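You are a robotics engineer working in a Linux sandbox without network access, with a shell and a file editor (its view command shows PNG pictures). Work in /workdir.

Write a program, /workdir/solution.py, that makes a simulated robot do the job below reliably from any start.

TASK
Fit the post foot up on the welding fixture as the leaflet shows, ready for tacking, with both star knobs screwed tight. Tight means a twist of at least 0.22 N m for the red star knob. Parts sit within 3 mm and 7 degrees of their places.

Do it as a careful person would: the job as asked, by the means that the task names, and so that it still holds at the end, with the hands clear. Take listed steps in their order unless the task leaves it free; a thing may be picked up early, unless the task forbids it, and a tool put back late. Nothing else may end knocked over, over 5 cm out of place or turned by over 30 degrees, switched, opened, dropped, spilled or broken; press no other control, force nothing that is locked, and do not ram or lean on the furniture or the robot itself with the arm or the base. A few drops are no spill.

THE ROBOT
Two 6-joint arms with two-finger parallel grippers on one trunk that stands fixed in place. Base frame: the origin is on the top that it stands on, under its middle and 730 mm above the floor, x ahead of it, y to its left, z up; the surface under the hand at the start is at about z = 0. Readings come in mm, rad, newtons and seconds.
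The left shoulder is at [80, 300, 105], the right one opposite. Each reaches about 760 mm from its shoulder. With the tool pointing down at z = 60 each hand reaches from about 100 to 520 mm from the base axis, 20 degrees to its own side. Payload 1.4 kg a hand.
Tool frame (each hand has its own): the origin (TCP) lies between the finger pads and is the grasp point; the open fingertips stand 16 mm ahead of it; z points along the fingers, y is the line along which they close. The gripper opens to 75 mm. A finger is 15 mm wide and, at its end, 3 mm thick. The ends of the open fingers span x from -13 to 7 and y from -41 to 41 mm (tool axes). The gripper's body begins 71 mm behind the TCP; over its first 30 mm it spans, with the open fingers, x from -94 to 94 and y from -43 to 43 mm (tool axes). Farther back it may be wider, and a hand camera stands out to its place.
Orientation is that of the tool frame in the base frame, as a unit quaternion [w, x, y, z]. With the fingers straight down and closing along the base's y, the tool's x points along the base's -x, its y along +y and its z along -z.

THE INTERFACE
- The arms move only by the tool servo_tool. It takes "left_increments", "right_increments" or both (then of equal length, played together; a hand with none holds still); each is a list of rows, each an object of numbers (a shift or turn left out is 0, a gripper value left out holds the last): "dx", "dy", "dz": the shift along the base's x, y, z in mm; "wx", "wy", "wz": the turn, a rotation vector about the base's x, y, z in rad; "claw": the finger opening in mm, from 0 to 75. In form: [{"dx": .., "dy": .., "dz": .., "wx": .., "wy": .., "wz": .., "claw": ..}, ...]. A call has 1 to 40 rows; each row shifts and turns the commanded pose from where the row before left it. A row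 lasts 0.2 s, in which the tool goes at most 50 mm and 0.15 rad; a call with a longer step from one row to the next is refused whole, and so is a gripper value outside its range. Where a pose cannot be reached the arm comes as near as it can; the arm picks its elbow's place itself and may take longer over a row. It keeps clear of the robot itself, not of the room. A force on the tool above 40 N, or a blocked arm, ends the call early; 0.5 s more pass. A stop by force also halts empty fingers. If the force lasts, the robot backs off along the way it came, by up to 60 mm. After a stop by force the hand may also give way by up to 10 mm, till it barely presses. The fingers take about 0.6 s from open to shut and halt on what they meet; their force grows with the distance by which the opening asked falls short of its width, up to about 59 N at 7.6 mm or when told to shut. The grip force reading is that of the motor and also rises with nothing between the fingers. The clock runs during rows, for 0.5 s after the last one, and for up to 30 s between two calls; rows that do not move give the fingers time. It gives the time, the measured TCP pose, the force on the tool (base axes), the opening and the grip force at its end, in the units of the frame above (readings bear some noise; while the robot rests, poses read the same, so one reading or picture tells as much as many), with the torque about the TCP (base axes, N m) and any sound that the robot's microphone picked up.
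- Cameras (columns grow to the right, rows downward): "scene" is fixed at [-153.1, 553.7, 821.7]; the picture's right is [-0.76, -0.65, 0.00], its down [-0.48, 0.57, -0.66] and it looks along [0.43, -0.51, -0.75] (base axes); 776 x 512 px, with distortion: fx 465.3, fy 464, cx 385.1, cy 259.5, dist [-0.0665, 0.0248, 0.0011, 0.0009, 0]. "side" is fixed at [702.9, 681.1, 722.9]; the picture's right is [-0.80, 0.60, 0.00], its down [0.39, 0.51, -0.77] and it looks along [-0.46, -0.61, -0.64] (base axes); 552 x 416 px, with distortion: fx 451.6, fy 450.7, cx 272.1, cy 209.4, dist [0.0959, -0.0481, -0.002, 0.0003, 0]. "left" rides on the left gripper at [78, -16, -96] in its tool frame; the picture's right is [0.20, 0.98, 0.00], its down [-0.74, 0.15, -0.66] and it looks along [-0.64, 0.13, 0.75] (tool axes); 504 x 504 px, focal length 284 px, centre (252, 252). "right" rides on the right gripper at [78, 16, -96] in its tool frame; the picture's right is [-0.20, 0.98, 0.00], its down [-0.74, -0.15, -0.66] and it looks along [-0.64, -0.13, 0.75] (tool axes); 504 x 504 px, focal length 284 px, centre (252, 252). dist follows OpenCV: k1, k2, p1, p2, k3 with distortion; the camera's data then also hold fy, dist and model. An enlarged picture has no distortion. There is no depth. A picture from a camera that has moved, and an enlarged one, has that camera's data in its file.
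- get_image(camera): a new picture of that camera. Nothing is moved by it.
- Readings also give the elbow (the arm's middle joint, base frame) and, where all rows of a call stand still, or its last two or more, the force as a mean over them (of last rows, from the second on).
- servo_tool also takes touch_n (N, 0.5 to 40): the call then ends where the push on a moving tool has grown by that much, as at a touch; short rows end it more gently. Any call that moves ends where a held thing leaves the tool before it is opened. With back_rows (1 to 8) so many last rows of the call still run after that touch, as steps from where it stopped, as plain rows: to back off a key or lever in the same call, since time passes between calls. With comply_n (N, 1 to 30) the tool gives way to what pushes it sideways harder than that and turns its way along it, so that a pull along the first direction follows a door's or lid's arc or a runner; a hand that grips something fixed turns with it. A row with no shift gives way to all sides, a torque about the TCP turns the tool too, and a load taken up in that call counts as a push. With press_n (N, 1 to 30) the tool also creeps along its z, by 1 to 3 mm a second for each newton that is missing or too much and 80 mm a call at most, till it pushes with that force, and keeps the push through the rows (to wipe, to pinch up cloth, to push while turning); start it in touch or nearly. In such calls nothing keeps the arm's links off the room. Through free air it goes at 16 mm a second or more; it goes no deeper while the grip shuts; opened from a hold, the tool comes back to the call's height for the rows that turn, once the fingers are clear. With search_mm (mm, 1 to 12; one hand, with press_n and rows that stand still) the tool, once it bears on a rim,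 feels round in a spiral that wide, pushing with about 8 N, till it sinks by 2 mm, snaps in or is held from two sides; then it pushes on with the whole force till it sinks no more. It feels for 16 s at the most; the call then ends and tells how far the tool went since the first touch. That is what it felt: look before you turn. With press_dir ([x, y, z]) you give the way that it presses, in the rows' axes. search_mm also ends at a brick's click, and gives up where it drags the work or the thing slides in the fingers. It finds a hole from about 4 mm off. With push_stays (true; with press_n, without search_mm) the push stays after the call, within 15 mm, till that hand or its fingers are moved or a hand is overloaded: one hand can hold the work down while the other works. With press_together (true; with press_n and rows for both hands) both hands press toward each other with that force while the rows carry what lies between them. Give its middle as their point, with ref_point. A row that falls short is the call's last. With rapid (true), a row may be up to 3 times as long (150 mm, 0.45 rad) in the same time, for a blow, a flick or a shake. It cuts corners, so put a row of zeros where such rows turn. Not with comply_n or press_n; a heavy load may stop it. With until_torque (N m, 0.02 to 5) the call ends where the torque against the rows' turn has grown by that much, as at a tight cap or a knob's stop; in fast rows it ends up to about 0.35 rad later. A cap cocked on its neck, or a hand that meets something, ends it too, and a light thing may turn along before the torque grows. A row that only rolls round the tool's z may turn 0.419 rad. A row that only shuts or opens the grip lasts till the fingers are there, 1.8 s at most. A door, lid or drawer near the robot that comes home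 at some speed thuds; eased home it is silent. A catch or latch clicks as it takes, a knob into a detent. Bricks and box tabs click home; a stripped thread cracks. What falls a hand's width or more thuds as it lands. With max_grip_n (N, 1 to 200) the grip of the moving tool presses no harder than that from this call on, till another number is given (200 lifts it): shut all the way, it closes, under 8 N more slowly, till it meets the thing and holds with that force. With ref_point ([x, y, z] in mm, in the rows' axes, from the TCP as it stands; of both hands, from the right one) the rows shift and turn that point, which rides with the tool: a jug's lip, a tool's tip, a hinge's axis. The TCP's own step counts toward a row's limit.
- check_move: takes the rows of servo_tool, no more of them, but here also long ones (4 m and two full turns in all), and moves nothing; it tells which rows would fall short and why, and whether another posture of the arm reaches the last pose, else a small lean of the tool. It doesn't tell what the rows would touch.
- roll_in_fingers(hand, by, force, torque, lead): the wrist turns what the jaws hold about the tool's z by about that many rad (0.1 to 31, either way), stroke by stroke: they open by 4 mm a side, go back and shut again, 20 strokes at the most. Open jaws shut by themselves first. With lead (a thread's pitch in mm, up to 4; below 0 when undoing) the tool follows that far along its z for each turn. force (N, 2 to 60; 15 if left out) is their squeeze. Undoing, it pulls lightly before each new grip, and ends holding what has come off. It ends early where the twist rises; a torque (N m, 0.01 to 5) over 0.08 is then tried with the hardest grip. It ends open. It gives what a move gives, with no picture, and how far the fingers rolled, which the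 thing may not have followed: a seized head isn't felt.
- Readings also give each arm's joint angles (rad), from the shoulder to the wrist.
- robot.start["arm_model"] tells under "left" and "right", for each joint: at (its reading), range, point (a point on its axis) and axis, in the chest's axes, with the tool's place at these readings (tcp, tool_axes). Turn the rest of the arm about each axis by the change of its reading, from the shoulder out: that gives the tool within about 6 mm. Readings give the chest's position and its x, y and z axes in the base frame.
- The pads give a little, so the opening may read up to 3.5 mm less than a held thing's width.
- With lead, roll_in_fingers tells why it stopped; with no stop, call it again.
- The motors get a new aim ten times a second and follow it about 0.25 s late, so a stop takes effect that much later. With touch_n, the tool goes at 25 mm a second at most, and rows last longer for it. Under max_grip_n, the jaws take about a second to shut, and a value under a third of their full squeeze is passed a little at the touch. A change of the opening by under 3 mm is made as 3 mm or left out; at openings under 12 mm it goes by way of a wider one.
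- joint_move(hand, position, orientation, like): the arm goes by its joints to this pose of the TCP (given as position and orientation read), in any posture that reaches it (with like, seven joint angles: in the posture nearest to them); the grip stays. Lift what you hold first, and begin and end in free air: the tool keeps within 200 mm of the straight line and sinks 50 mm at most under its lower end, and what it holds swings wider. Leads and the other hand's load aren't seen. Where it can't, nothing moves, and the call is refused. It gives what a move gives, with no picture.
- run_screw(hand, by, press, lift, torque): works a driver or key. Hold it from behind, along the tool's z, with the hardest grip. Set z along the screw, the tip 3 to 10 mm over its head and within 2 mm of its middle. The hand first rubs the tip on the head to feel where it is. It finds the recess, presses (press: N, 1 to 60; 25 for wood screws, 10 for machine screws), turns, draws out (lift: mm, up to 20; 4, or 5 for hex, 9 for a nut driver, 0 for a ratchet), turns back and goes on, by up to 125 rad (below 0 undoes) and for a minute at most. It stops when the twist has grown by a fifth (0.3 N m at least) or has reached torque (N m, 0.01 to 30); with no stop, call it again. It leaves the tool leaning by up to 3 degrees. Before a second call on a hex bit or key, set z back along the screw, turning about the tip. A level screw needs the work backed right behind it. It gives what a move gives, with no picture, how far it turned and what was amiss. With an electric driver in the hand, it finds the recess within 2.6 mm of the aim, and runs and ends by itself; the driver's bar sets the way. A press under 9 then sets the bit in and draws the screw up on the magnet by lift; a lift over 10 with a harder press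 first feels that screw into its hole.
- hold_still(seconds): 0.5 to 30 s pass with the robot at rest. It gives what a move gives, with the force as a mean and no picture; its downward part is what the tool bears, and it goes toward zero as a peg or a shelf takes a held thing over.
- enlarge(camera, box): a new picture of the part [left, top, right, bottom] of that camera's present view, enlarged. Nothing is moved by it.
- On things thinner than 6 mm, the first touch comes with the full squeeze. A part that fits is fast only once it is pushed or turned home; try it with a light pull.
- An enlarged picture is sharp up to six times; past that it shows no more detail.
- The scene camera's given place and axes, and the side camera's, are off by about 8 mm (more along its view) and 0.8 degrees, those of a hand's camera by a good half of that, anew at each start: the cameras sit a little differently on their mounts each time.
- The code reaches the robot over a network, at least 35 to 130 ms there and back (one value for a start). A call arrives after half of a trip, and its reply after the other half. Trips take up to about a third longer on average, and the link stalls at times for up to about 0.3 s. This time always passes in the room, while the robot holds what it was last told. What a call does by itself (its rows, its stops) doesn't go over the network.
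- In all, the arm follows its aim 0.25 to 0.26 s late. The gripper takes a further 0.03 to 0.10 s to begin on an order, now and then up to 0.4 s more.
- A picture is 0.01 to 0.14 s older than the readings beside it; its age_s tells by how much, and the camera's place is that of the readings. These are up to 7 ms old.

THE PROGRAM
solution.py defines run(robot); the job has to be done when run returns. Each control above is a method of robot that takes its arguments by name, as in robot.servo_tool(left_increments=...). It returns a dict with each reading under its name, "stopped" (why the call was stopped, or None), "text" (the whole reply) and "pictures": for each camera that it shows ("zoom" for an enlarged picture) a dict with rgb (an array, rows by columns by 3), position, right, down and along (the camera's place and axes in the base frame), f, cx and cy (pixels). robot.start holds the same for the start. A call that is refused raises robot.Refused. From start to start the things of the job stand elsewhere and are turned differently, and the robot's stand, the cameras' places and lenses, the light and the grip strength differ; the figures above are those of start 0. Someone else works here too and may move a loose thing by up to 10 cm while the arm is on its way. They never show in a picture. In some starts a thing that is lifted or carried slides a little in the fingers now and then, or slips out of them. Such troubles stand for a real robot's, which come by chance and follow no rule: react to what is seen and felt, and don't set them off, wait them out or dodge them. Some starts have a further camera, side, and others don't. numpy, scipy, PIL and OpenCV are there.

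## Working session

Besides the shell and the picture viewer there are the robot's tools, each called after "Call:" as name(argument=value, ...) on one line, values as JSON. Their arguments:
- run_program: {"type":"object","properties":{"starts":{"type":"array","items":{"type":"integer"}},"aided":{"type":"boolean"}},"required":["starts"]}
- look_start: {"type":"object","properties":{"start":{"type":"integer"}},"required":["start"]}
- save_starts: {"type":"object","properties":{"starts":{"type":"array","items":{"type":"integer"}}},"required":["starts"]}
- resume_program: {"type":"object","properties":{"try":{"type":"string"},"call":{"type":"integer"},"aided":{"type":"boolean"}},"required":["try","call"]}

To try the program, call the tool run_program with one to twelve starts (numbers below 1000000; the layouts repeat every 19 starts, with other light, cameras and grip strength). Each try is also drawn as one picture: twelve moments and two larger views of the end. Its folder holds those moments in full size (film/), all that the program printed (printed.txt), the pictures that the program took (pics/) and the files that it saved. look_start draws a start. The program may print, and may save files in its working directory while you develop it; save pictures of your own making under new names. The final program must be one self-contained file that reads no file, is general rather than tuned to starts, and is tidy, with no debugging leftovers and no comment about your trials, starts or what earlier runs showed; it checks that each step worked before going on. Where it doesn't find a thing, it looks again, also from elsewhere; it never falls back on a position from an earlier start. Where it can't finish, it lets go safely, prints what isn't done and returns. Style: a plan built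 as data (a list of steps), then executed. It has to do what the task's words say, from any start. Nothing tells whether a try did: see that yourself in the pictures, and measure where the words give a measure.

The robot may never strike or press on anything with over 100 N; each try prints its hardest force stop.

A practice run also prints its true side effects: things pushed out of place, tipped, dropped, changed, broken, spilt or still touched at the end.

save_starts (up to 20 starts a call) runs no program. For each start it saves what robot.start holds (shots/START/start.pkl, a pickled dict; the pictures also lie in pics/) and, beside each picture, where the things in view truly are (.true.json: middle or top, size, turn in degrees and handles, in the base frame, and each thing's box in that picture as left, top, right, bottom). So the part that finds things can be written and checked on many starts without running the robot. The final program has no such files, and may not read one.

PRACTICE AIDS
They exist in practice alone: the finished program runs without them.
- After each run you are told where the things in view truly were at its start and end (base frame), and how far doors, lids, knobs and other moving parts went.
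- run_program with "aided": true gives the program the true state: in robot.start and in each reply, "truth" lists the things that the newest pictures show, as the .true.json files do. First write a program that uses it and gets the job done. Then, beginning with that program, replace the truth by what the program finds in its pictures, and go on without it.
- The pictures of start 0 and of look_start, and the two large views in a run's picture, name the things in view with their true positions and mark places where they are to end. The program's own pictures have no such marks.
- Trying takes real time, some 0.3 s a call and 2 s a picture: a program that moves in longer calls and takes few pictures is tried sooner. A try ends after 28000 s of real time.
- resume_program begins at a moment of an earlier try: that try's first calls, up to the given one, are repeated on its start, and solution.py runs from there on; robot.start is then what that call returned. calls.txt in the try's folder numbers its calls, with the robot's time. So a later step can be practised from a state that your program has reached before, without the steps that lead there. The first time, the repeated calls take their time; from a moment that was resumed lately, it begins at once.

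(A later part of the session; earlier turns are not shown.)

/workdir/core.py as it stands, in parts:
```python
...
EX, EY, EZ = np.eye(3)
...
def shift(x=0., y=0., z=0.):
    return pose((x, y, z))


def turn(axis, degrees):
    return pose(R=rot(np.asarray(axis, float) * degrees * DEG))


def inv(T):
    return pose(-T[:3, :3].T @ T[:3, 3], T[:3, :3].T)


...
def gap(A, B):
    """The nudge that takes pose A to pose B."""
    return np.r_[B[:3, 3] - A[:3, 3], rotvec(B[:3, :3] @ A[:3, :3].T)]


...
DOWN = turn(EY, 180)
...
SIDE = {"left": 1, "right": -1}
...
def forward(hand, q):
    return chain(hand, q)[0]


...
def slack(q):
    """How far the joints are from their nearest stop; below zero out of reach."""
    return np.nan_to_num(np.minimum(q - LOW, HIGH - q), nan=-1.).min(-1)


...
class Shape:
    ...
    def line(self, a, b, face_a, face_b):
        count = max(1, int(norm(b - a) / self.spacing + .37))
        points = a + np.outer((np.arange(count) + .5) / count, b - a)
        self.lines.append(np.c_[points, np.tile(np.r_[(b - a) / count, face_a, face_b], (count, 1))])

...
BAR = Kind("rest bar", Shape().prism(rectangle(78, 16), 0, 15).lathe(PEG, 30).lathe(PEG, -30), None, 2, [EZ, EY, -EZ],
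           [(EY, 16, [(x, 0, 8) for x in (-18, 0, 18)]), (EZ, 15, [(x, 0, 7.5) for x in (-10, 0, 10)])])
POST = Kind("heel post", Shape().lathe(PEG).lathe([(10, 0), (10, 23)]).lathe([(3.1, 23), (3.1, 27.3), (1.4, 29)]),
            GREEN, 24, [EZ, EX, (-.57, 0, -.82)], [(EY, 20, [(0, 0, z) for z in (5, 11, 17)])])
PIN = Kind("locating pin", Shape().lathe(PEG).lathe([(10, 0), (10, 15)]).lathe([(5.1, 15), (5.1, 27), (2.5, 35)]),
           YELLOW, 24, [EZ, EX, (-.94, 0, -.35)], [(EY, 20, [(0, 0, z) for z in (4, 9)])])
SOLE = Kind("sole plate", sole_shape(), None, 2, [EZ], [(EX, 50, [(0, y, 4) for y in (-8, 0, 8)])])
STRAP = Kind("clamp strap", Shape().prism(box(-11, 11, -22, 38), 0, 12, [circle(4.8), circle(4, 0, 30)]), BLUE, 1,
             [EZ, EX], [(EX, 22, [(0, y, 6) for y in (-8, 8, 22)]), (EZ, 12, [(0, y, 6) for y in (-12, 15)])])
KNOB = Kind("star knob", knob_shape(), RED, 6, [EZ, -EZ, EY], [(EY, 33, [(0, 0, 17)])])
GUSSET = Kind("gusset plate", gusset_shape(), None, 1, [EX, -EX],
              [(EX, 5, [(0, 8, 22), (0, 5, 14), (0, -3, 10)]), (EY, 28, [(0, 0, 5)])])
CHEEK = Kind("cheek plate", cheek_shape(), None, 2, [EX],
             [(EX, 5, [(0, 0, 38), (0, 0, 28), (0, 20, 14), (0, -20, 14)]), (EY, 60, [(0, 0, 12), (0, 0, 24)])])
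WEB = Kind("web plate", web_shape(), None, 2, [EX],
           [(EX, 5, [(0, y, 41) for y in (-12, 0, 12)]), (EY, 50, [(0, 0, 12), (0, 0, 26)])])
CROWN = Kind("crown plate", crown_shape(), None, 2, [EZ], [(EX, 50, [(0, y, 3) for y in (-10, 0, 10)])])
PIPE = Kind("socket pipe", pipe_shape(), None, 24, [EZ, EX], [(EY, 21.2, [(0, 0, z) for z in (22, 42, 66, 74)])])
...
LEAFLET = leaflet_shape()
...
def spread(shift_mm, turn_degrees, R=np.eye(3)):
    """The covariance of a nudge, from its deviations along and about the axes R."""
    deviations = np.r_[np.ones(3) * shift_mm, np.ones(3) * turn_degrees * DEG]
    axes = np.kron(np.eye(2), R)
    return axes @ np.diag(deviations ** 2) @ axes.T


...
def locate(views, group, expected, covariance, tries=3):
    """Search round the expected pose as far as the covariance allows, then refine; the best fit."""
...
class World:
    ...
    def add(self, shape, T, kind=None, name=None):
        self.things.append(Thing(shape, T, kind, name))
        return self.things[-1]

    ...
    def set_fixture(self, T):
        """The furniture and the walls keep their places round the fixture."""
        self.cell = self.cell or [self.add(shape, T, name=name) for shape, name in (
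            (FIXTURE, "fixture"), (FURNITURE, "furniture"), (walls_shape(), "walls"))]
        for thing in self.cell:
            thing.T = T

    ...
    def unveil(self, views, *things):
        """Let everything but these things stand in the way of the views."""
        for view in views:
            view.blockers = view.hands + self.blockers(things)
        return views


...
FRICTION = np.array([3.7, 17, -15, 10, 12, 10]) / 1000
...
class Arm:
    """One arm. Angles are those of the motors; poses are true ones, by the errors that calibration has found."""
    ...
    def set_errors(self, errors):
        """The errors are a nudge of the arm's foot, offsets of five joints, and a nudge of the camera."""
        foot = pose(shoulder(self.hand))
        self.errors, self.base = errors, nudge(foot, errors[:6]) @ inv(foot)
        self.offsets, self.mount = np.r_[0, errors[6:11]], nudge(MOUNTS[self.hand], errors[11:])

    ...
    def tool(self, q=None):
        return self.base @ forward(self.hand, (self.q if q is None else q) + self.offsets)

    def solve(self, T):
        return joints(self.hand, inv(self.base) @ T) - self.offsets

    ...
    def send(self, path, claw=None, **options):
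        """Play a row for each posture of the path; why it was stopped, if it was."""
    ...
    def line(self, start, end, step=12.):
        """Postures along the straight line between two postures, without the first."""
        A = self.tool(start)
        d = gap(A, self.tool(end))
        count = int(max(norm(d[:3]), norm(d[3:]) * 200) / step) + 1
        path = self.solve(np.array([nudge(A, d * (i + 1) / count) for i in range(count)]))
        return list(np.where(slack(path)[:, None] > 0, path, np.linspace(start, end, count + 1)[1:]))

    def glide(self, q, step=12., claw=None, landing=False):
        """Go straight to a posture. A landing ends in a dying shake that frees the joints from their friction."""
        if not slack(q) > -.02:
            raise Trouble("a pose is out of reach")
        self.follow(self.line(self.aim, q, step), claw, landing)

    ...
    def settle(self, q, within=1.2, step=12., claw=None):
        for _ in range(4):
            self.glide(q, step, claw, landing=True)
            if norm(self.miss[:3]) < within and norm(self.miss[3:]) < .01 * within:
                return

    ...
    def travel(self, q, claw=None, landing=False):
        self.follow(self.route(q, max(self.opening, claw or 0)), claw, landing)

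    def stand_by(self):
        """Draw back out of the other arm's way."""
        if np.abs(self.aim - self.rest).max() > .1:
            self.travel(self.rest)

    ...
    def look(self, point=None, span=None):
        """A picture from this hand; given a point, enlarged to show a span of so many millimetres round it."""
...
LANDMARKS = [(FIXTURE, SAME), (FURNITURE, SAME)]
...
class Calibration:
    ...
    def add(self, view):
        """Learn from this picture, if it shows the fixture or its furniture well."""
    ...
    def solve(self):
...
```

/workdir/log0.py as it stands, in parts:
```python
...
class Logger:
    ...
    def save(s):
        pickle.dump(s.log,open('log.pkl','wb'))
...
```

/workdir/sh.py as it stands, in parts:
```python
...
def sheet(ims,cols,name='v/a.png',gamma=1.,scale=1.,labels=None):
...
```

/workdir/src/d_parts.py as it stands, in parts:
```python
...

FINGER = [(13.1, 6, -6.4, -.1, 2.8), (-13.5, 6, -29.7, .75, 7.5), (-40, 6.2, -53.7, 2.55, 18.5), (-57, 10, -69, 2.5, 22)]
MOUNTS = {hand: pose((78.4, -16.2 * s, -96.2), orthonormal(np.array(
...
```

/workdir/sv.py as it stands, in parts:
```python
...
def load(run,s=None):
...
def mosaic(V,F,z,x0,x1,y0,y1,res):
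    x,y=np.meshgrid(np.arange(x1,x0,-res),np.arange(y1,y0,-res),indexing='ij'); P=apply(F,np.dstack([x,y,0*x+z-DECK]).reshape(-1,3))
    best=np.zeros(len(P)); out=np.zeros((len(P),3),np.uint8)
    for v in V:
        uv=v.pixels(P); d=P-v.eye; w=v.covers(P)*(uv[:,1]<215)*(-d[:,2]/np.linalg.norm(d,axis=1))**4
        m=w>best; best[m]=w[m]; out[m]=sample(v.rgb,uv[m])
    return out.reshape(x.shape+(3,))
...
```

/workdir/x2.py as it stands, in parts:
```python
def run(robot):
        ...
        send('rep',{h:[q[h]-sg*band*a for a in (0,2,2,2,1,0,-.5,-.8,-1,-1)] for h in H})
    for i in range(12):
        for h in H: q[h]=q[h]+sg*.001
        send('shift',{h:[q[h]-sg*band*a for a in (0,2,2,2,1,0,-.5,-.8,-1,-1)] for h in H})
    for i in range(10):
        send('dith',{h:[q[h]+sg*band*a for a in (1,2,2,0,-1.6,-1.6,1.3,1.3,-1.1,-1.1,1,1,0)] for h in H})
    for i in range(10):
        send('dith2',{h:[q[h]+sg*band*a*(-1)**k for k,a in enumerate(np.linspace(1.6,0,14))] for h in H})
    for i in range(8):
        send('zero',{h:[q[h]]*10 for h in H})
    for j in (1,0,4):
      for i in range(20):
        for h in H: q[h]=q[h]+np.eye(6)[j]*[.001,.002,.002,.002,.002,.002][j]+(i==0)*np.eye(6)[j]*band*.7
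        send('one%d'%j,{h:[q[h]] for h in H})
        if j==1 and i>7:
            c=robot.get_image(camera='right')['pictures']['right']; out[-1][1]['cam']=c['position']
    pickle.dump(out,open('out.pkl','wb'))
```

```bash
cd /workdir && cat src/i_find.py x3.py log0.py sv.py f1.py build.py sh.py dbg.py
```

```text
# ---------------------------------------------------------------- finding the parts

RACKED = [(SOLE, shift(115, -255, -10)), (CROWN, shift(115, -395, -10))] + [
    (kind, shift(x, y, z)) for x in (-33, 23) for kind, y, z in ((CHEEK, -265, -6), (WEB, -343, -18), (GUSSET, -414, -6))]
LOOSE = [KNOB, KNOB, STRAP, STRAP, POST, POST, PIN, PIN, PIPE, BAR, BAR]


def best_views(views, point, count):
    """The views that show the point largest, from different sides."""
    around = point + np.r_[np.c_[circle(12, sides=6), np.full(6, 6)], [[0, 0, 12]]]
    worth = np.array([view.sees(around).mean() * view.scale(point) for view in views])
    sights, chosen = unit([view.eye - point for view in views]), []
    while len(chosen) < count and worth.max() > .3:
        best = int(np.argmax(worth))
        chosen.append(views[best])
        worth *= np.clip(np.linalg.norm(sights - sights[best], axis=1) * 1.5, .4, 1)
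        worth[best] = 0
    return chosen


def evidence(view, colour, world):
    """For each pixel, whether it shows an unknown thing of that colour (None is grey), and whether it can tell."""
    if "hands" not in view.cache:
        view.cache["hands"] = view.hidden(view.hands)
    tells = ~view.cache["hands"] & ~view.hidden(world.blockers(world.cell[:2], 2.))
    if colour:
        return view.coloured(colour) & tells, tells
    gx, gy = view.slopes()
    known = sum(view.coloured(c).astype(np.uint8) for c in (GREEN, YELLOW, BLUE, RED))
    outline = Outline(view, LANDMARKS, world.fixture, 9999)
    if len(outline.points):
        known[tuple(outline.project(world.fixture)[0].round().astype(int).T[::-1])] = 1
    energy = dot(gx, gx) + dot(gy, gy)
    edges = (energy > np.maximum(3, 1.5 * cv2.GaussianBlur(energy, (0, 0), 2))) & tells & (cv2.dilate(known, np.ones((9, 9))) == 0)
    disc = cv2.getStructuringElement(cv2.MORPH_ELLIPSE, (21, 21))
    return (cv2.morphologyEx(edges.astype(np.uint8), cv2.MORPH_CLOSE, disc) > 0) & tells, tells


def table_grid(world, step):
    """Points over the table, 9 mm above what stands there, and which of them a hand can get to."""
    x, y = np.meshgrid(np.arange(-40, 680, step), np.arange(-760, 800, step), indexing="ij")
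    points = np.dstack([x, y, np.zeros(x.shape)])
    points[..., 2] = Relief([thing for thing in world.standing() if not thing.kind]).ground(points) + 9
    local = apply(inv(world.fixture), points)
    reach = np.min([np.linalg.norm(points - shoulder(hand), axis=2) for hand in SIDE], 0)
    return points, (np.abs(local[..., 1]) < 605) & (local[..., 0] > -365) & (points[..., 2] < 40) & (reach < 620) & (reach > 55)


def suspects(views, colour, world):
    """Patches of the table where most views show an unknown thing of that colour, the largest first."""
    points, usable = table_grid(world, 3.)
    votes, voters = np.zeros((2, usable.sum()))
    for view in views:
        shown, tells = view.odd = evidence(view, colour, world)
        uv = view.pixels(points[usable])
        weight = np.minimum(view.f / np.linalg.norm(points[usable] - view.eye, axis=1), 1.5) ** 2
        votes += weight * sample(shown.astype(np.float32), uv)
        voters += weight * sample(tells.astype(np.float32), uv)
    marked = np.zeros(usable.shape, np.uint8)
    marked[usable] = votes > .55 * voters + .12
    count, labels = cv2.connectedComponents(cv2.morphologyEx(marked, cv2.MORPH_CLOSE, np.ones((3, 3))))
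    patches = [points[labels == label] for label in range(1, count)]
    return sorted((patch for patch in patches if len(patch) >= 6), key=len, reverse=True)


def lying_doubt(kind, T):
    """How far off a first guess at a free part's pose may be."""
    doubt = spread([2.5, 2.5, 2.5], [5, 5, 6])
    if kind.round:
        free = np.eye(6) - np.outer(*[np.r_[0, 0, 0, T[:3, 2]]] * 2) * .98
        doubt = free @ doubt @ free.T
    return doubt


def backing(views, kind, T):
    """How much of a part at this pose lies on what the views show as unknown."""
    points, votes, voters = apply(T, kind.core), 0, 0
    for view in views:
        uv = view.pixels(points[view.sees(points)])
        votes, voters = (total + sample(mask.astype(np.float32), uv).sum() for total, mask in zip((votes, voters), view.odd))
    return votes / (voters + .1 * len(points))


def sunk(kind, T, things):
    """How deep a part at this pose would be in the table or in one of the things."""
    points = apply(T, kind.skin)
    return max([-points[:, 2].min()] + [-thing.shape.distance(apply(inv(thing.T), points)).min() for thing in things
                                       if norm(thing.middle - points[0]) < thing.shape.radius + 2 * kind.shape.radius])


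def identify(views, kind, patch, things):
    """The pose in which a part of this kind, resting on the patch, best fits the views."""
    centre = patch.mean(0) * [1, 1, 0]
    views = best_views(views, patch.mean(0), 4)
    levels = {0, *(level for level in np.percentile(patch[:, 2] - 9, [80]).round() if level > 8)}
    spots = np.unique((patch[:, None, :2] + circle(4, sides=4) - centre[:2]).reshape(-1, 2) // 3.5, axis=0) * 3.5 + 1.75
    nudges = np.c_[spots[::len(spots) // 250 + 1], np.zeros((len(spots[::len(spots) // 250 + 1]), 4))]
    fits = []
    for level, rest in itertools.product(levels, kind.rests) if views else ():
        repeats = len(kind.symmetries) if abs(rest[2, 2]) > .99 else 1
        guesses = []
        for yaw in range(0, 360 // repeats, 15 if kind.shape.radius < 50 else 8):
            T = shift(z=level) @ turn(EZ, yaw) @ rest
            T[:3, 3] += centre - apply(T, kind.shape.middle) * [1, 1, 0]
            score = sum(Outline(view, [(kind.shape, SAME)], T, 70).scores(T, nudges, 2.2 * view.scale(centre)) for view in views[:3])
            guesses.append((score.max(), nudge(T, nudges[np.argmax(score)])))
        for _, T in sorted(guesses, key=lambda guess: -guess[0])[:3]:
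            fit = settle_on(views, kind, T, lying_doubt(kind, T))
            fit.merit = (fit.share + .08 * math.log(fit.length / len(views) / 150 + .01) - .006 * fit.surprise
                         + .5 * min(backing(views, kind, fit.T) - .8, 0) - .06 * max(sunk(kind, fit.T, things) - 2, 0))
            fits.append(fit)
    return max(fits, key=lambda fit: fit.merit, default=Fit(SAME))


def settle_on(views, kind, T, doubt, tries=3):
    """Fit a part near the pose T; its doubt is about its middle."""
    middle = pose(kind.shape.middle)
    fit = locate(views, [(kind.shape, inv(middle))], T @ middle, doubt, tries)
    fit.surprise, fit.T = surprise(fit.T, T @ middle, doubt), fit.T @ inv(middle)
    return fit


def find_leaflet(views, world):
    foot = apply(world.fixture, [(240, y, 20 - DECK) for y in range(-330, 331, 30)])
    views = sorted(world.unveil(views), key=lambda view: -view.sees(foot).sum())[:7]
    fits = [locate(views, [(LEAFLET, SAME)], world.fixture @ shift(240, y, -DECK), spread([25, 18, .5], [.2, .6, 4.5]))
            for y in range(-160, 161, 40)]
    return max(fits, key=lambda fit: fit.share * fit.length ** .3)


def find_racked(views, world):
    """Look for the plates in their holders; the kinds of those that are not there."""
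    things, missing = [world.add(kind.shape, world.fixture @ place, kind) for kind, place in RACKED], []
    for thing in things:
        doubt = spread([6, 6, 1], [.5, .5, 4]) if thing.kind in (SOLE, CROWN) else spread(1, 1.2)
        fit = settle_on(best_views(world.unveil(views, thing), thing.middle, 4), thing.kind, thing.T, doubt)
        thing.T, thing.merit = fit.T, fit.share
        if fit.share < .4:
            world.things.remove(thing)
            missing.append(thing.kind)
    return missing


def find_loose(views, world, wanted):
    """Look all over the views for parts of the wanted kinds; the kinds of those not found."""
    wanted = list(wanted)

    def accept(kind, fit):
        world.add(kind.shape, fit.T, kind).merit = fit.merit
        wanted.remove(kind)

    for colour in dict.fromkeys(kind.colour for kind in sorted(wanted, key=lambda kind: not kind.colour)):
        patches, doubtful = suspects(views, colour, world)[:16], []
        while patches and any(kind.colour == colour for kind in wanted):
            patch = patches.pop(0)
            fits = [(kind, identify(world.unveil(views), kind, patch, world.things)) for kind in dict.fromkeys(wanted) if kind.colour == colour]
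            kind, fit = max(fits, key=lambda pair: pair[1].merit)
            if VERBOSE: print(kind.name, len(patch), patch.mean(0).round(), round(fit.share, 2), round(fit.merit, 2), fit.T[:3,2].round(1), fit.T[:3,3].round(), [round(float(f.merit), 2) for k, f in fits if f])
            if fit.merit > (.3 if colour else .6):
                accept(kind, fit)
            else:
                doubtful += fits
            rest = patch[kind.shape.distance(apply(inv(fit.T), patch)) > 12]
            if fit.merit > .4 and 20 < len(rest) < len(patch):
                patches = sorted(patches + [rest], key=len, reverse=True)
        for kind, fit in sorted(doubtful, key=lambda pair: -pair[1].merit):
            if kind in wanted and fit.merit > .3 and sunk(kind, fit.T, [thing for thing in world.things if thing.kind]) < 4:
                accept(kind, fit)
    return wanted
VERBOSE = 0

import time
def table_points(step=25.):
    x,y=np.meshgrid(np.arange(30,641,step),np.arange(-640,761,step),indexing='ij'); P=np.c_[x.ravel(),y.ravel(),0*x.ravel()+15]
    r=np.min([np.linalg.norm(P-shoulder(h),axis=1) for h in SIDE],0)
    return P[(r<590)&(r>70)&(np.linalg.norm(P,axis=1)>70)]
def run(robot):
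    robot=Logger(robot); world=World(); arms=[Arm(robot,h,world) for h in SIDE]; arms[0].other,arms[1].other=arms[1],arms[0]
    S=Survey(arms,world); t0=time.time()
    try:
        S.find_fixture(); print('fixture',fmt(gap(SAME,world.fixture)),len(S.views),time.time()-t0)
        guess=world.add(leaflet_shape(540),world.fixture@shift(190,-20,-DECK),name='leaflet')
        for arm in arms:
            S.calibrate(arm); print(arm.hand,len(S.views),arm.errors[:3].round(1),np.degrees(arm.errors[3:11]).round(1),arm.errors[11:14].round(1),time.time()-t0)
        S.update(); P=table_points(); P=P[(np.abs(apply(inv(world.fixture),P))[:,:2]>[70,160]).any(1)]
        L=apply(inv(world.fixture),P); P=P[(np.abs(L[:,1])<570)&(L[:,0]<330)]
        P=P[(apply(inv(guess.T),P)[:,0]<90)|(np.abs(apply(inv(guess.T),P)[:,1])>190)]
        for v in S.cover(P,2,S.views): S.calibration.add(v)
        S.update(); print('fixture',fmt(gap(SAME,world.fixture)),len(S.views),len(S.calibration.sightings),time.time()-t0,time.process_time())
        for arm in arms:
            arm.other.stand_by(); arm.travel(arm.solve(pose(shoulder(arm.hand))@turn(EZ,-30*SIDE[arm.hand])@shift(170,0,140)@DOWN))
            for claw in (75,30,8):
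                arm.follow([arm.aim]*5,claw); S.views.append(arm.look(apply(arm.tool(),(0,0,-5)),110))
    finally:
        pickle.dump(dict(F=world.cell and world.fixture,errors=[a.errors for a in arms],cov=S.calibration and S.calibration.covariance,
          sightings=S.calibration and [(a.hand,q,c,i) for a,q,c,i in S.calibration.sightings],truth=[t for n,k,r in robot.log for t in r.get('truth',[])],
          views=[dict(pic=dict(rgb=v.rgb,f=v.f,cx=v.centre[0]+.5,cy=v.centre[1]+.5,position=v.told[:3,3],right=v.told[:3,0],down=v.told[:3,1],along=v.told[:3,2]),hand=v.arm.hand,q=v.q,oq=v.other_q,opening=v.opening) for v in S.views]),open('survey.pkl','wb'))
import pickle
class Logger:
    def __init__(s,robot):
        s._r=robot; s.start=robot.start; s.Refused=robot.Refused; s.log=[('start',{},robot.start)]
    def __getattr__(s,n):
        f=getattr(s._r,n)
        def g(**k):
            r=f(**k); s.log.append((n,k,r)); return r
        return g
    def save(s):
        pickle.dump(s.log,open('log.pkl','wb'))
def fmt(d): return str(np.r_[d[:3],np.degrees(d[3:])].round(2))
np.set_printoptions(linewidth=200,suppress=True)
from dbg import *
def load(run,s=None):
    D=pickle.load(open(run+'/survey.pkl','rb')); s=int(run.split('start')[-1])%19
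    class R: start=pickle.load(open(f'shots/{s}/start.pkl','rb'))
    world=World(); arms=[Arm(R,h,world) for h in SIDE]; arms[0].other,arms[1].other=arms[1],arms[0]
    for a,e in zip(arms,D['errors']): a.set_errors(e)
    V=[]
    for d in D['views']:
        v=View(d['pic']); a=arms[d['hand']=='right']; a.q=d['q']; a.other.q=d['oq']; a.opening=d['opening']; v.arm=a; v.q=d['q']; v.opening=d['opening']; v.T=a.tool()@a.mount; v.hands=v.blockers=a.blockers()+a.other.blockers(6); V.append(v)
    D['truth']={(t['name'],tuple(np.round(t['middle']))):t for t in D['truth'] if 'middle' in t}
    return D,V,world,arms
def mosaic(V,F,z,x0,x1,y0,y1,res):
    x,y=np.meshgrid(np.arange(x1,x0,-res),np.arange(y1,y0,-res),indexing='ij'); P=apply(F,np.dstack([x,y,0*x+z-DECK]).reshape(-1,3))
    best=np.zeros(len(P)); out=np.zeros((len(P),3),np.uint8)
    for v in V:
        uv=v.pixels(P); d=P-v.eye; w=v.covers(P)*(uv[:,1]<215)*(-d[:,2]/np.linalg.norm(d,axis=1))**4
        m=w>best; best[m]=w[m]; out[m]=sample(v.rgb,uv[m])
    return out.reshape(x.shape+(3,))
CY={0:-330,1:-330,8:-330,2:-430,5:-430,6:-430,9:-430,11:-430,3:-80,10:-80,14:-80,16:-80,17:-80,4:-180,18:-180,7:-230,12:-230,13:-230,15:-230}
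def nominal(s): s%=19; return shift({3:250,16:200}.get(s,300)+5,CY[s]+265,DECK)
def truths(run,F):
    s=int(run.split('start')[-1]); out={}
    for t in pickle.load(open(run+'/survey.pkl','rb'))['truth']:
        out[(t['name'],tuple(np.round(t['centre'])))]=dict(t,c=apply(F@inv(nominal(s)),t['centre']))
    return list(out.values())
def runs(n): return sorted(glob.glob(f'runs/{n:03d}_*'),key=lambda r:int(r.split('start')[1]))
from sv import *
import core,time
core.VERBOSE=int(sys.argv[2]) if len(sys.argv)>2 else 0
for s in eval(sys.argv[1]):
    run=f'runs/014_start{s}'; D,V,w,arms=load(run); V=V[:-6]; w.set_fixture(D['F']); t=time.time()
    f=find_leaflet(V,w); w.add(LEAFLET,f.T,name='leaflet'); print(s,'leaflet',round(f.share,2),fmt(gap(SAME,inv(w.fixture)@f.T)),end=' ')
    m=find_racked(V,w); print([round(t.merit,2) for t in w.things if t.kind],round(time.time()-t,1))
    m=find_loose(V,w,m+LOOSE); out=[]
    T=truths(run,D['F'])
    for th in w.things:
        if th.kind in LOOSE:
            c=[t for t in T if th.name in t['name']]; t0=min(c,key=lambda t:norm(t['c']-th.middle)) if c else None
            top=apply(th.T,th.shape.corners)[:,2].max(); tilt=np.degrees(np.arccos(np.clip(th.T[2,2],-1,1)))
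            e=norm((t0['c']-th.middle)[:2]) if t0 else -1
            bad=not t0 or e>2.5 or abs(top-t0['foot_top_z'][1])>2.5 or abs(tilt-t0['tilt'])>6
            out.append(f"{th.name.split()[-1]} {th.merit:.2f}"+(f" [e{e:.1f} top{top:.0f} tilt{tilt:.0f}"+(f" vs {t0['foot_top_z'][1]:.0f} {t0['tilt']}]" if t0 else "]") if bad else ''))
    print('   ',', '.join(out),'MISSING' if m else '',[k.name for k in m],round(time.time()-t,1))
    pickle.dump([(t.name,t.T) for t in w.things if t.kind or t.name=='leaflet'],open(run+'/found.pkl','wb'))
import glob,sys
def build(extra=(),out='solution.py',upto='z'):
    fs=[f for f in sorted(glob.glob('src/*.py')) if f[4]<=upto]
    open(out,'w').write(''.join(open(f).read() for f in fs+list(extra)))
if __name__=='__main__':
    build(sys.argv[2:],upto=sys.argv[1]); build(out='core.py')
import pickle,cv2,numpy as np,glob,sys
def last(): return sorted(glob.glob('runs/*'))[-1]
def pics(run):
    L=pickle.load(open(run+'/log.pkl','rb'))
    return [(i,k,list(r['pictures'].values())[0]) for i,(n,k,r) in enumerate(L) if n in('get_image','enlarge')],L
def sheet(ims,cols,name='v/a.png',gamma=1.,scale=1.,labels=None):
    H=max(i.shape[0] for i in ims);W=max(i.shape[1] for i in ims); rows=-(-len(ims)//cols)
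    M=np.zeros((rows*H,cols*W,3),np.uint8)
    for k,i in enumerate(ims):
        i=(255*(i/255.)**gamma).astype(np.uint8) if gamma!=1 else i.copy()
        if labels: cv2.putText(i,str(labels[k]),(4,16),0,.5,(255,255,0),1,cv2.LINE_AA)
        M[k//cols*H:k//cols*H+i.shape[0],k%cols*W:k%cols*W+i.shape[1]]=i
    if scale!=1: M=cv2.resize(M,None,fx=scale,fy=scale,interpolation=cv2.INTER_AREA if scale<1 else cv2.INTER_CUBIC)
    cv2.imwrite(name,M[:,:,::-1])
from core import *
from sh import *
np.set_printoptions(linewidth=200,suppress=True)
def draw(view,items,scale=1.,gamma=.7,crop=None):
    im=(255*(view.rgb/255.)**gamma).astype(np.uint8)
    if scale!=1: im=cv2.resize(im,None,fx=scale,fy=scale,interpolation=cv2.INTER_CUBIC)
    allp=[]
    for it in items:
        g,T=it[:2]; g=[(g,np.eye(4))] if isinstance(g,Shape) else g
        o=Outline(view,g,T,5000)
        if not len(o.points): continue
        uv,n,l=o.project(T); off,w=view.peaks(uv,n,2); hit=(w*np.exp(-.5*(off/1.2)**2)).max(1); allp.append(uv)
        for p,h in zip((uv+.5)*scale-.5,hit): cv2.circle(im,tuple(int(x) for x in np.round(p*16)),9,(it[2] if len(it)>2 else (0,255,0)) if h>.4 else (255,0,255),-1,cv2.LINE_AA,4)
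    if crop and allp:
        p=np.concatenate(allp); c=(p.min(0)+p.max(0))/2*scale
        im=cv2.getRectSubPix(im,(crop,crop),tuple(float(int(x))+.5 for x in c))
    return im
def fmt(d): return str(np.r_[d[:3],np.degrees(d[3:])].round(2))
def fitdims(make,dims,free,obs,rounds=(4,3,2,2),sd=1.5):
    """obs: list of (view,T,cov). Fits named dims and each pose."""
    dims=dict(dims); Ts=[o[1] for o in obs]; d0=dict(dims)
    for reach in rounds:
        sh=make(**dims); var=[make(**{**dims,k:dims[k]+1e-3}) for k in free]
        n=len(free); N=n+6*len(obs); rows=[]
        for i,(v,T0,cov,*rest) in enumerate(obs):
            T=Ts[i]; eye=apply(inv(T),v.eye); E=sh.edges(eye)
            keep=v.sees(apply(T,E[:,:3]+.35*E[:,6:9]),[(sh,T,0.)]+v.blockers)
            o=Outline.__new__(Outline); o.view=v;o.points=E[keep,:3];o.steps=E[keep,3:6];o.stride=1
            uv,nr,l=o.project(T); J=np.zeros((len(uv),N)); J[:,n+6*i:n+6*i+6]=o.jacobian(T,nr)
            for k,s2 in enumerate(var):
                E2=s2.edges(eye)
                if len(E2)==len(E): J[:,k]=dot(v.pixels(apply(T,E2[keep,:3]))-uv,nr)/1e-3
            rows.append((J,l,*v.peaks(uv,nr,reach)))
        J,l,off,w=(np.concatenate(x) for x in zip(*rows))
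        P=np.zeros((N,N));pull=np.zeros(N);P[:n,:n]=np.eye(n)/sd**2; pull[:n]=[d0[k]-dims[k] for k in free]
        for i,(v,T0,cov,*rest) in enumerate(obs):
            s=slice(n+6*i,n+6*i+6);P[s,s]=np.linalg.inv(cov);pull[s]=gap(Ts[i],rest[0] if rest else T0)
        d=np.zeros(N)
        for width in np.geomspace(reach/2,max(.7,reach/4),6):
            miss=off-(J@d)[:,None]; lk=w*np.exp(-.5*(miss/width)**2)
            wt=lk.sum(1)/(lk.sum(1)+.25)*l/30/.25; mean=(lk*miss).sum(1)/(lk.sum(1)+1e-9)
            H=J.T@(J*wt[:,None])+P; d+=np.linalg.solve(H,J.T@(wt*mean)+P@(pull-d))
        for k,name in enumerate(free): dims[name]+=d[k]
        Ts=[nudge(T,d[n+6*i:n+6*i+6]) for i,T in enumerate(Ts)]
    s=np.sqrt(np.diag(np.linalg.inv(H)))
    print(' '.join(f'{k}={dims[k]:.2f}({s[i]:.2f})' for i,k in enumerate(free)))
    return dims,Ts
```

View /workdir/start0/pics/000_scene.png

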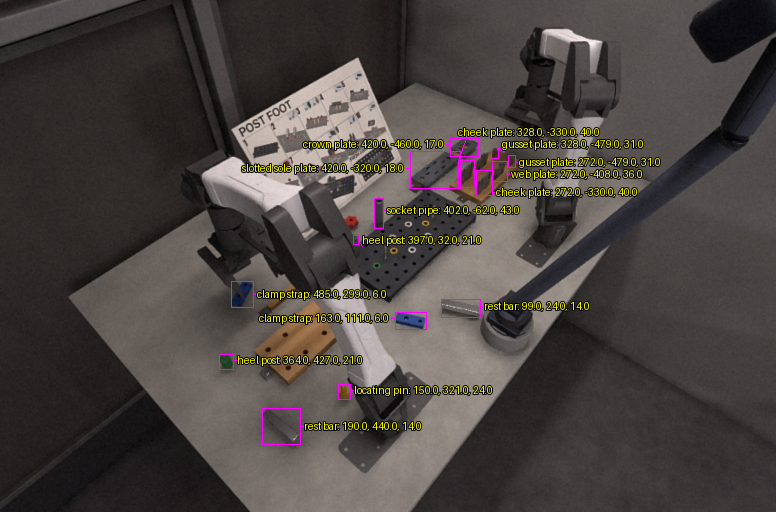

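```bash
cd /workdir && cat > lay.py <<'EOF'
from sv import *
import json
def layout(s):
    out={}
    for f in glob.glob(f'shots/{s}/pics/*.true.json'):
        d=json.load(open(f)); d=d if isinstance(d,list) else d.get('things',d)
        for t in d:
            out[(t['name'],tuple(np.round(t.get('centre',t.get('middle',[0,0,0])))))]=t
    return list(out.values())
if __name__=='__main__':
    L=layout(0); print(L[0]); print(len(L))
    for s in (0,9):
        for t in layout(s): print(s,{k:v for k,v in t.items() if k!='box'})
EOF
python3 lay.py | cut -c1-260 | head -50; cat runs/014_start0/printed.txt | head -30; ls runs/014_start0
```

```text
{'name': 'slotted sole plate', 'centre': [420.0, -320.0, 18.0], 'size': [160.0, 50.0, 8.0], 'yaw': -90.0, 'tilt': 0, 'foot_top_z': [14.0, 22.0]}
16
0 {'name': 'slotted sole plate', 'centre': [420.0, -320.0, 18.0], 'size': [160.0, 50.0, 8.0], 'yaw': -90.0, 'tilt': 0, 'foot_top_z': [14.0, 22.0]}
0 {'name': 'crown plate', 'centre': [420.0, -460.0, 17.0], 'size': [70.0, 50.0, 6.0], 'yaw': -90.0, 'tilt': 0, 'foot_top_z': [14.0, 20.0]}
0 {'name': 'socket pipe', 'centre': [402.0, -62.0, 43.0], 'size': [21.0, 21.0, 85.0], 'yaw': -85.0, 'tilt': 0, 'foot_top_z': [0.0, 85.0]}
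0 {'name': 'rest bar', 'centre': [190.0, 440.0, 14.0], 'size': [16.0, 78.0, 27.0], 'yaw': -87.0, 'tilt': 0, 'foot_top_z': [0.0, 27.0]}
0 {'name': 'locating pin', 'centre': [576.0, 173.0, 24.0], 'size': [20.0, 20.0, 47.0], 'yaw': -176.0, 'tilt': 0, 'foot_top_z': [0.0, 47.0]}
0 {'name': 'heel post', 'centre': [397.0, 32.0, 21.0], 'size': [20.0, 20.0, 41.0], 'yaw': 91.0, 'tilt': 0, 'foot_top_z': [0.0, 41.0]}
0 {'name': 'clamp strap', 'centre': [485.0, 299.0, 6.0], 'size': [60.0, 22.0, 12.0], 'yaw': -63.0, 'tilt': 0, 'foot_top_z': [0.0, 12.0]}
0 {'name': 'gusset plate', 'centre': [272.0, -479.0, 31.0], 'size': [28.0, 5.0, 39.0], 'yaw': -90.0, 'tilt': 0, 'foot_top_z': [11.0, 50.0]}
0 {'name': 'cheek plate', 'centre': [272.0, -330.0, 40.0], 'size': [60.0, 5.0, 57.0], 'yaw': -90.0, 'tilt': 0, 'foot_top_z': [11.0, 68.0]}
0 {'name': 'web plate', 'centre': [272.0, -408.0, 36.0], 'size': [50.0, 5.0, 59.0], 'yaw': -90.0, 'tilt': 0, 'foot_top_z': [6.0, 65.0]}
0 {'name': 'rest bar', 'centre': [99.0, 24.0, 14.0], 'size': [16.0, 78.0, 27.0], 'yaw': 115.0, 'tilt': 0, 'foot_top_z': [0.0, 27.0]}
0 {'name': 'locating pin', 'centre': [150.0, 321.0, 24.0], 'size': [20.0, 20.0, 47.0], 'yaw': 100.0, 'tilt': 0, 'foot_top_z': [0.0, 47.0]}
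0 {'name': 'heel post', 'centre': [364.0, 427.0, 21.0], 'size': [20.0, 20.0, 41.0], 'yaw': 104.0, 'tilt': 0, 'foot_top_z': [0.0, 41.0]}
0 {'name': 'clamp strap', 'centre': [163.0, 111.0, 6.0], 'size': [60.0, 22.0, 12.0], 'yaw': -154.0, 'tilt': 0, 'foot_top_z': [0.0, 12.0]}
0 {'name': 'gusset plate', 'centre': [328.0, -479.0, 31.0], 'size': [28.0, 5.0, 39.0], 'yaw': -90.0, 'tilt': 0, 'foot_top_z': [11.0, 50.0]}
0 {'name': 'cheek plate', 'centre': [328.0, -330.0, 40.0], 'size': [60.0, 5.0, 57.0], 'yaw': -90.0, 'tilt': 0, 'foot_top_z': [11.0, 68.0]}
9 {'name': 'slotted sole plate', 'centre': [420.0, -420.0, 18.0], 'size': [160.0, 50.0, 8.0], 'yaw': -90.0, 'tilt': 0, 'foot_top_z': [14.0, 22.0]}
9 {'name': 'crown plate', 'centre': [416.0, -566.0, 17.0], 'size': [70.0, 50.0, 6.0], 'yaw': -93.0, 'tilt': 0, 'foot_top_z': [14.0, 20.0]}
9 {'name': 'socket pipe', 'centre': [476.0, -223.0, 43.0], 'size': [21.0, 21.0, 85.0], 'yaw': -104.0, 'tilt': 0, 'foot_top_z': [0.0, 85.0]}
9 {'name': 'rest bar', 'centre': [389.0, 154.0, 15.0], 'size': [16.0, 78.0, 27.0], 'yaw': 175.0, 'tilt': 178, 'foot_top_z': [0.0, 30.0]}
9 {'name': 'locating pin', 'centre': [460.0, 336.0, 24.0], 'size': [20.0, 20.0, 47.0], 'yaw': 98.0, 'tilt': 0, 'foot_top_z': [0.0, 47.0]}
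9 {'name': 'heel post', 'centre': [111.0, -178.0, 21.0], 'size': [20.0, 20.0, 41.0], 'yaw': -157.0, 'tilt': 0, 'foot_top_z': [0.0, 41.0]}
9 {'name': 'clamp strap', 'centre': [488.0, 76.0, 6.0], 'size': [60.0, 22.0, 12.0], 'yaw': -13.0, 'tilt': 0, 'foot_top_z': [0.0, 12.0]}
9 {'name': 'gusset plate', 'centre': [272.0, -579.0, 31.0], 'size': [28.0, 5.0, 39.0], 'yaw': -90.0, 'tilt': 0, 'foot_top_z': [11.0, 50.0]}
9 {'name': 'cheek plate', 'centre': [272.0, -430.0, 40.0], 'size': [60.0, 5.0, 57.0], 'yaw': -90.0, 'tilt': 0, 'foot_top_z': [11.0, 68.0]}
9 {'name': 'web plate', 'centre': [272.0, -508.0, 36.0], 'size': [50.0, 5.0, 59.0], 'yaw': -90.0, 'tilt': 0, 'foot_top_z': [6.0, 65.0]}
9 {'name': 'rest bar', 'centre': [187.0, 50.0, 14.0], 'size': [16.0, 78.0, 27.0], 'yaw': -102.0, 'tilt': 0, 'foot_top_z': [0.0, 27.0]}
9 {'name': 'locating pin', 'centre': [112.0, 107.0, 24.0], 'size': [20.0, 20.0, 47.0], 'yaw': -87.0, 'tilt': 0, 'foot_top_z': [0.0, 47.0]}
9 {'name': 'heel post', 'centre': [433.0, -160.0, 21.0], 'size': [20.0, 20.0, 41.0], 'yaw': 141.0, 'tilt': 0, 'foot_top_z': [0.0, 41.0]}
9 {'name': 'clamp strap', 'centre': [454.0, 201.0, 6.0], 'size': [60.0, 22.0, 12.0], 'yaw': -63.0, 'tilt': 0, 'foot_top_z': [0.0, 12.0]}
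9 {'name': 'gusset plate', 'centre': [328.0, -579.0, 31.0], 'size': [28.0, 5.0, 39.0], 'yaw': -90.0, 'tilt': 0, 'foot_top_z': [11.0, 50.0]}
9 {'name': 'cheek plate', 'centre': [328.0, -430.0, 40.0], 'size': [60.0, 5.0, 57.0], 'yaw': -90.0, 'tilt': 0, 'foot_top_z': [11.0, 68.0]}
fixture [310.05 -79.44  24.     0.     0.    -3.51] 2 14.919094800949097
left 9 [ 0.7 -2.7 -3. ] [ 0.3 -1.2 -0.4  0.7 -0.  -1.1 -0.2  6.5] [ 1.6  0.6 -1.4] 79.78354668617249
right 15 [-0.2  4.3 -3.2] [-0.1 -0.4  0.1  0.2 -0.4  0.3  1.6 -3.4] [-3.8  3.8 -2.4] 134.60786843299866
fixture [305.66 -65.76  24.     0.     0.    -0.27] 31 19 237.65579652786255 5.327261739
calls.txt
film
film.png
found.pkl
pics
printed.txt
solution.py
survey.pkl
```

```bash
cd /workdir && cat > mo.py <<'EOF'
from sv import *
ims=[]
for s in eval(sys.argv[1]):
    D,V,w,arms=load(f'runs/014_start{s}'); im=mosaic(V[:-6],D['F'],5,-330,260,-560,620,1.2); ims.append(im)
sheet(ims,1,gamma=.7)
EOF
python3 mo.py "[0,15]"; ls -d runs/014*
```

```text
runs/014_start0
runs/014_start10
runs/014_start11
runs/014_start13
runs/014_start15
runs/014_start16
runs/014_start17
runs/014_start3
runs/014_start5
runs/014_start7
runs/014_start8
runs/014_start9
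```

View /workdir/v/a.png

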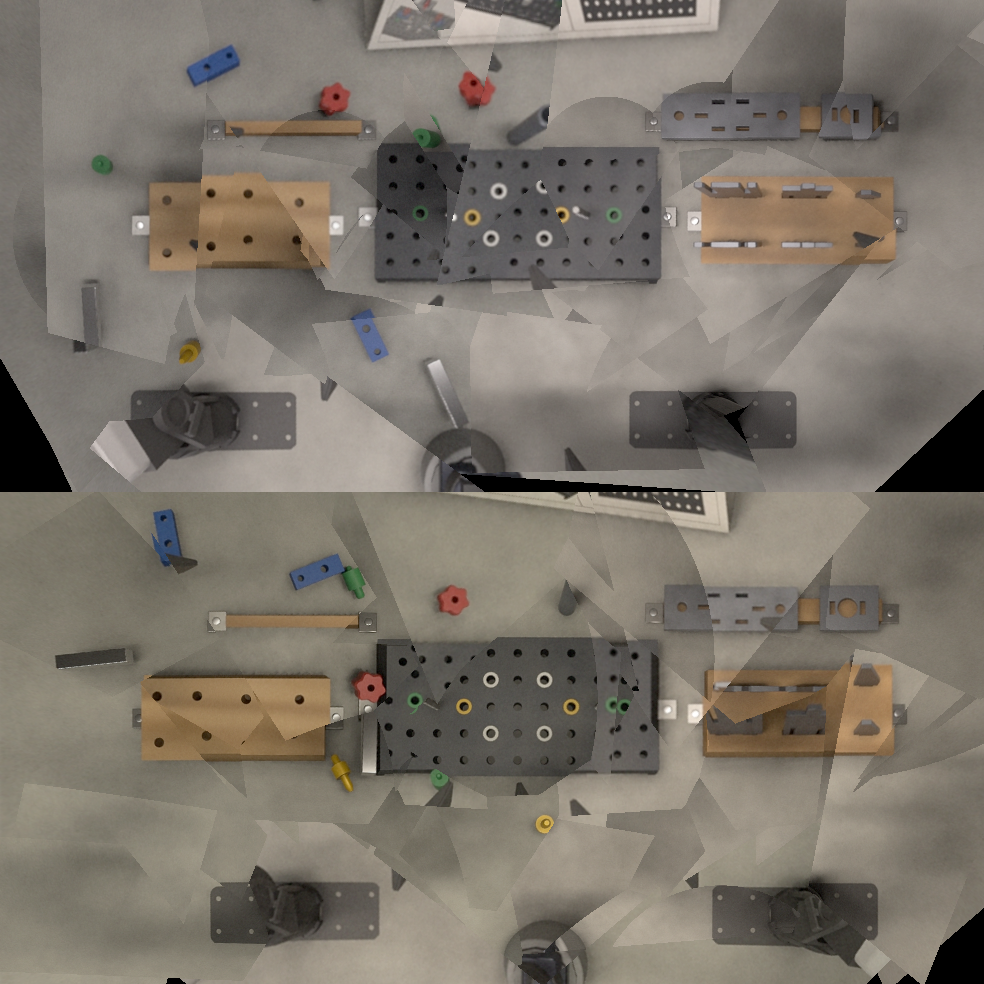

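```bash
cd /workdir && tail -5 runs/014_start0/calls.txt | cut -c1-200 && cat > dev.py <<'EOF'

KINDS={k.name:k for k in (BAR,POST,PIN,SOLE,STRAP,KNOB,GUSSET,CHEEK,WEB,CROWN,PIPE)}
def restore(robot,s):
    run=f'/workdir/runs/014_start{s}'; D=pickle.load(open(run+'/survey.pkl','rb'))
    world=World(); arms=[Arm(robot,h,world) for h in SIDE]; arms[0].other,arms[1].other=arms[1],arms[0]
    for a,e in zip(arms,D['errors']): a.set_errors(e)
    world.set_fixture(D['F'])
    for n,T in pickle.load(open(run+'/found.pkl','rb')):
        world.add(LEAFLET,T,name=n) if n=='leaflet' else world.add(KINDS[n].shape,T,KINDS[n])
    return world,arms
EOF
cat > x4.py <<'EOF'

def run(robot):
    robot=Logger(robot); world,arms=restore(robot,0); F=world.fixture; rng=np.random.default_rng(0)
    try:
        for arm,y in zip(arms,(135,-135)):
            arm.other.stand_by()
            for tilt in (0,25,-25):
                R=turn(EZ,-40*SIDE[arm.hand])@turn(EY,-tilt)@DOWN
                T=lambda z:F@shift(-45,y,z)@R@shift(z=-14)
                arm.travel(arm.solve(T(25)),claw=0,landing=True); arm.settle(arm.solve(T(8)))
                for z in (-5,-12):
                    keep=arm.solve(T(z)); arm.glide(keep,4.,landing=True); arm.command=forward(arm.hand,keep)
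                    v=arm.look(); f=locate(world.unveil([v],*world.cell[:2]),LANDMARKS,F,spread(2,.6))
                    P=inv(f.T)@arm.tool(); Q=inv(F)@arm.tool()
                    print(arm.hand,tilt,z,'cam z',P[2,3].round(2),'kin z',Q[2,3].round(2),'zrow',P[2,:3].round(3),round(f.share,2),arm.force)
                arm.glide(arm.solve(T(25)),landing=True)
            for ff in (0,.8,1.1):
                E=[]
                for k in range(5):
                    T0=F@shift(rng.uniform(-60,20),y*rng.uniform(.5,1),110)@turn(EZ,-40*SIDE[arm.hand]+rng.uniform(-70,70))@turn(EY,-rng.uniform(0,20))@DOWN
                    if slack(arm.solve(T0))<.03: continue
                    arm.settle(arm.solve(T0))
                    for dz in (6,30):
                        q0=arm.solve(T0); q=arm.solve(shift(z=-dz)@T0); p=np.array(arm.line(arm.aim,q,6.))
                        arm.send(p+ff*np.abs(FRICTION)*np.tanh((q-q0)/.004)); E.append(np.r_[gap(arm.tool(q),arm.tool())[:3],(arm.q-q)*np.sign(q-q0)*1000])
                print(arm.hand,'ff',ff,'rms xyz',np.sqrt((np.array(E)[:,:3]**2).mean(0)).round(1),'joint lead',np.array(E)[:,3:].mean(0).round(1),np.array(E)[:,3:].std(0).round(1))
    finally: robot.save()
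EOF
python3 build.py z log0.py dev.py x4.py; wc -l runs/014_start0/calls.txt
```

```text
92 335.8 s enlarge
93 337.6 s servo_tool
94 337.7 s enlarge
95 339.5 s servo_tool
96 339.6 s enlarge
96 runs/014_start0/calls.txt
```

Call:
resume_program(try="014_start0", call=96, aided=true)

```text
start 0: the program crashed; ended at 400 s after 18 calls; force stops 0; side effects: none; picture: runs/015_start0/film.png
truly, at the start (base frame, mm): slotted sole plate middle [420.0, -320.0, 18.0], turned -90.0 degrees; crown plate middle [420.0, -460.0, 17.0], turned -90.0 degrees; socket pipe middle [402.0, -62.0, 43.0], turned -85.0 degrees; rest bar middle [190.0, 440.0, 14.0], turned -87.0 degrees; locating pin middle [576.0, 173.0, 24.0], turned -176.0 degrees; heel post middle [397.0, 32.0, 21.0], turned 91.0 degrees; clamp strap middle [485.0, 299.0, 6.0], turned -63.0 degrees; gusset plate middle [272.0, -479.0, 31.0], turned -90.0 degrees; cheek plate middle [272.0, -330.0, 40.0], turned -90.0 degrees; web plate middle [272.0, -408.0, 36.0], turned -90.0 degrees; rest bar middle [99.0, 24.0, 14.0], turned 115.0 degrees; locating pin middle [150.0, 321.0, 24.0], turned 100.0 degrees; heel post middle [364.0, 427.0, 21.0], turned 104.0 degrees; clamp strap middle [163.0, 111.0, 6.0], turned -154.0 degrees; gusset plate middle [328.0, -479.0, 31.0], turned -90.0 degrees; cheek plate middle [328.0, -330.0, 40.0], turned -90.0 degrees
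truly, at the end (base frame, mm): slotted sole plate middle [420.0, -320.0, 18.0], turned -90.0 degrees; crown plate middle [420.0, -460.0, 17.0], turned -90.0 degrees; socket pipe middle [402.0, -62.0, 43.0], turned -85.0 degrees; rest bar middle [190.0, 440.0, 14.0], turned -87.0 degrees; locating pin middle [576.0, 173.0, 24.0], turned -176.0 degrees; heel post middle [397.0, 32.0, 21.0], turned 91.0 degrees; clamp strap middle [485.0, 299.0, 6.0], turned -63.0 degrees; gusset plate middle [272.0, -479.0, 31.0], turned -90.0 degrees; cheek plate middle [272.0, -330.0, 40.0], turned -90.0 degrees; web plate middle [272.0, -408.0, 36.0], turned -90.0 degrees; rest bar middle [99.0, 24.0, 14.0], turned 115.0 degrees; locating pin middle [150.0, 321.0, 24.0], turned 100.0 degrees; heel post middle [364.0, 427.0, 21.0], turned 104.0 degrees; clamp strap middle [163.0, 111.0, 6.0], turned -154.0 degrees; gusset plate middle [328.0, -479.0, 31.0], turned -90.0 degrees; cheek plate middle [328.0, -330.0, 40.0], turned -90.0 degrees
left 0 -5 cam z 14.05 kin z 14.16 zrow [-0.009  0.004 -1.   ] 0.76 [-0.3 -0.3  4.1]
left 0 -12 cam z 14.11 kin z 13.68 zrow [-0.022  0.002 -1.   ] 0.74 [ 0.2 -0.1  8. ]
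left 25 -5 cam z 15.37 kin z 14.77 zrow [-0.443 -0.001 -0.896] 0.69 [-0.8  0.8  4.2]
left 25 -12 cam z 15.37 kin z 14.42 zrow [-0.452 -0.001 -0.892] 0.66 [-1.7  1.6  9.3]
Traceback (most recent call last):
  File "solution.py", line 1458, in run
    arm.travel(arm.solve(T(25)),claw=0,landing=True); arm.settle(arm.solve(T(8)))
                                                      ~~~~~~~~~~^^^^^^^^^^^^^^^^^
  File "solution.py", line 987, in settle
    self.glide(q, step, claw, landing=True)
    ~~~~~~~~~~^^^^^^^^^^^^^^^^^^^^^^^^^^^^^
  File "solution.py", line 973, in glide
    raise Trouble("a pose is out of reach")
<run_path>.Trouble: a pose is out of reach
```

```bash
cd /workdir && sed -i 's/FINGER = \[(13.1, 6, -6.4/FINGER = [(14, 6, -6.4/' src/d_parts.py && python3 - <<'EOF'
s=open('x4.py').read()
s=s.replace("for tilt in (0,25,-25):","for tilt in ((0,25) if arm.hand=='right' else (25,)):").replace("R=turn(EZ,-40*SIDE[arm.hand])@turn(EY,-tilt)@DOWN","R=turn(EZ,-40*SIDE[arm.hand])@turn(EY,-tilt)@DOWN if arm.hand=='right' else turn(EZ,-130)@turn(EY,20)@DOWN").replace("for z in (-5,-12):","for z in (-6,):").replace("range(5):","range(8):").replace("F@shift(rng.uniform(-60,20),y*rng.uniform(.5,1),110)","F@shift(rng.uniform(-70,-30),y*rng.uniform(.9,1.3),70)")
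open('x4.py','w').write(s)
EOF
python3 build.py z log0.py dev.py x4.py
```

```text
(no output)
```

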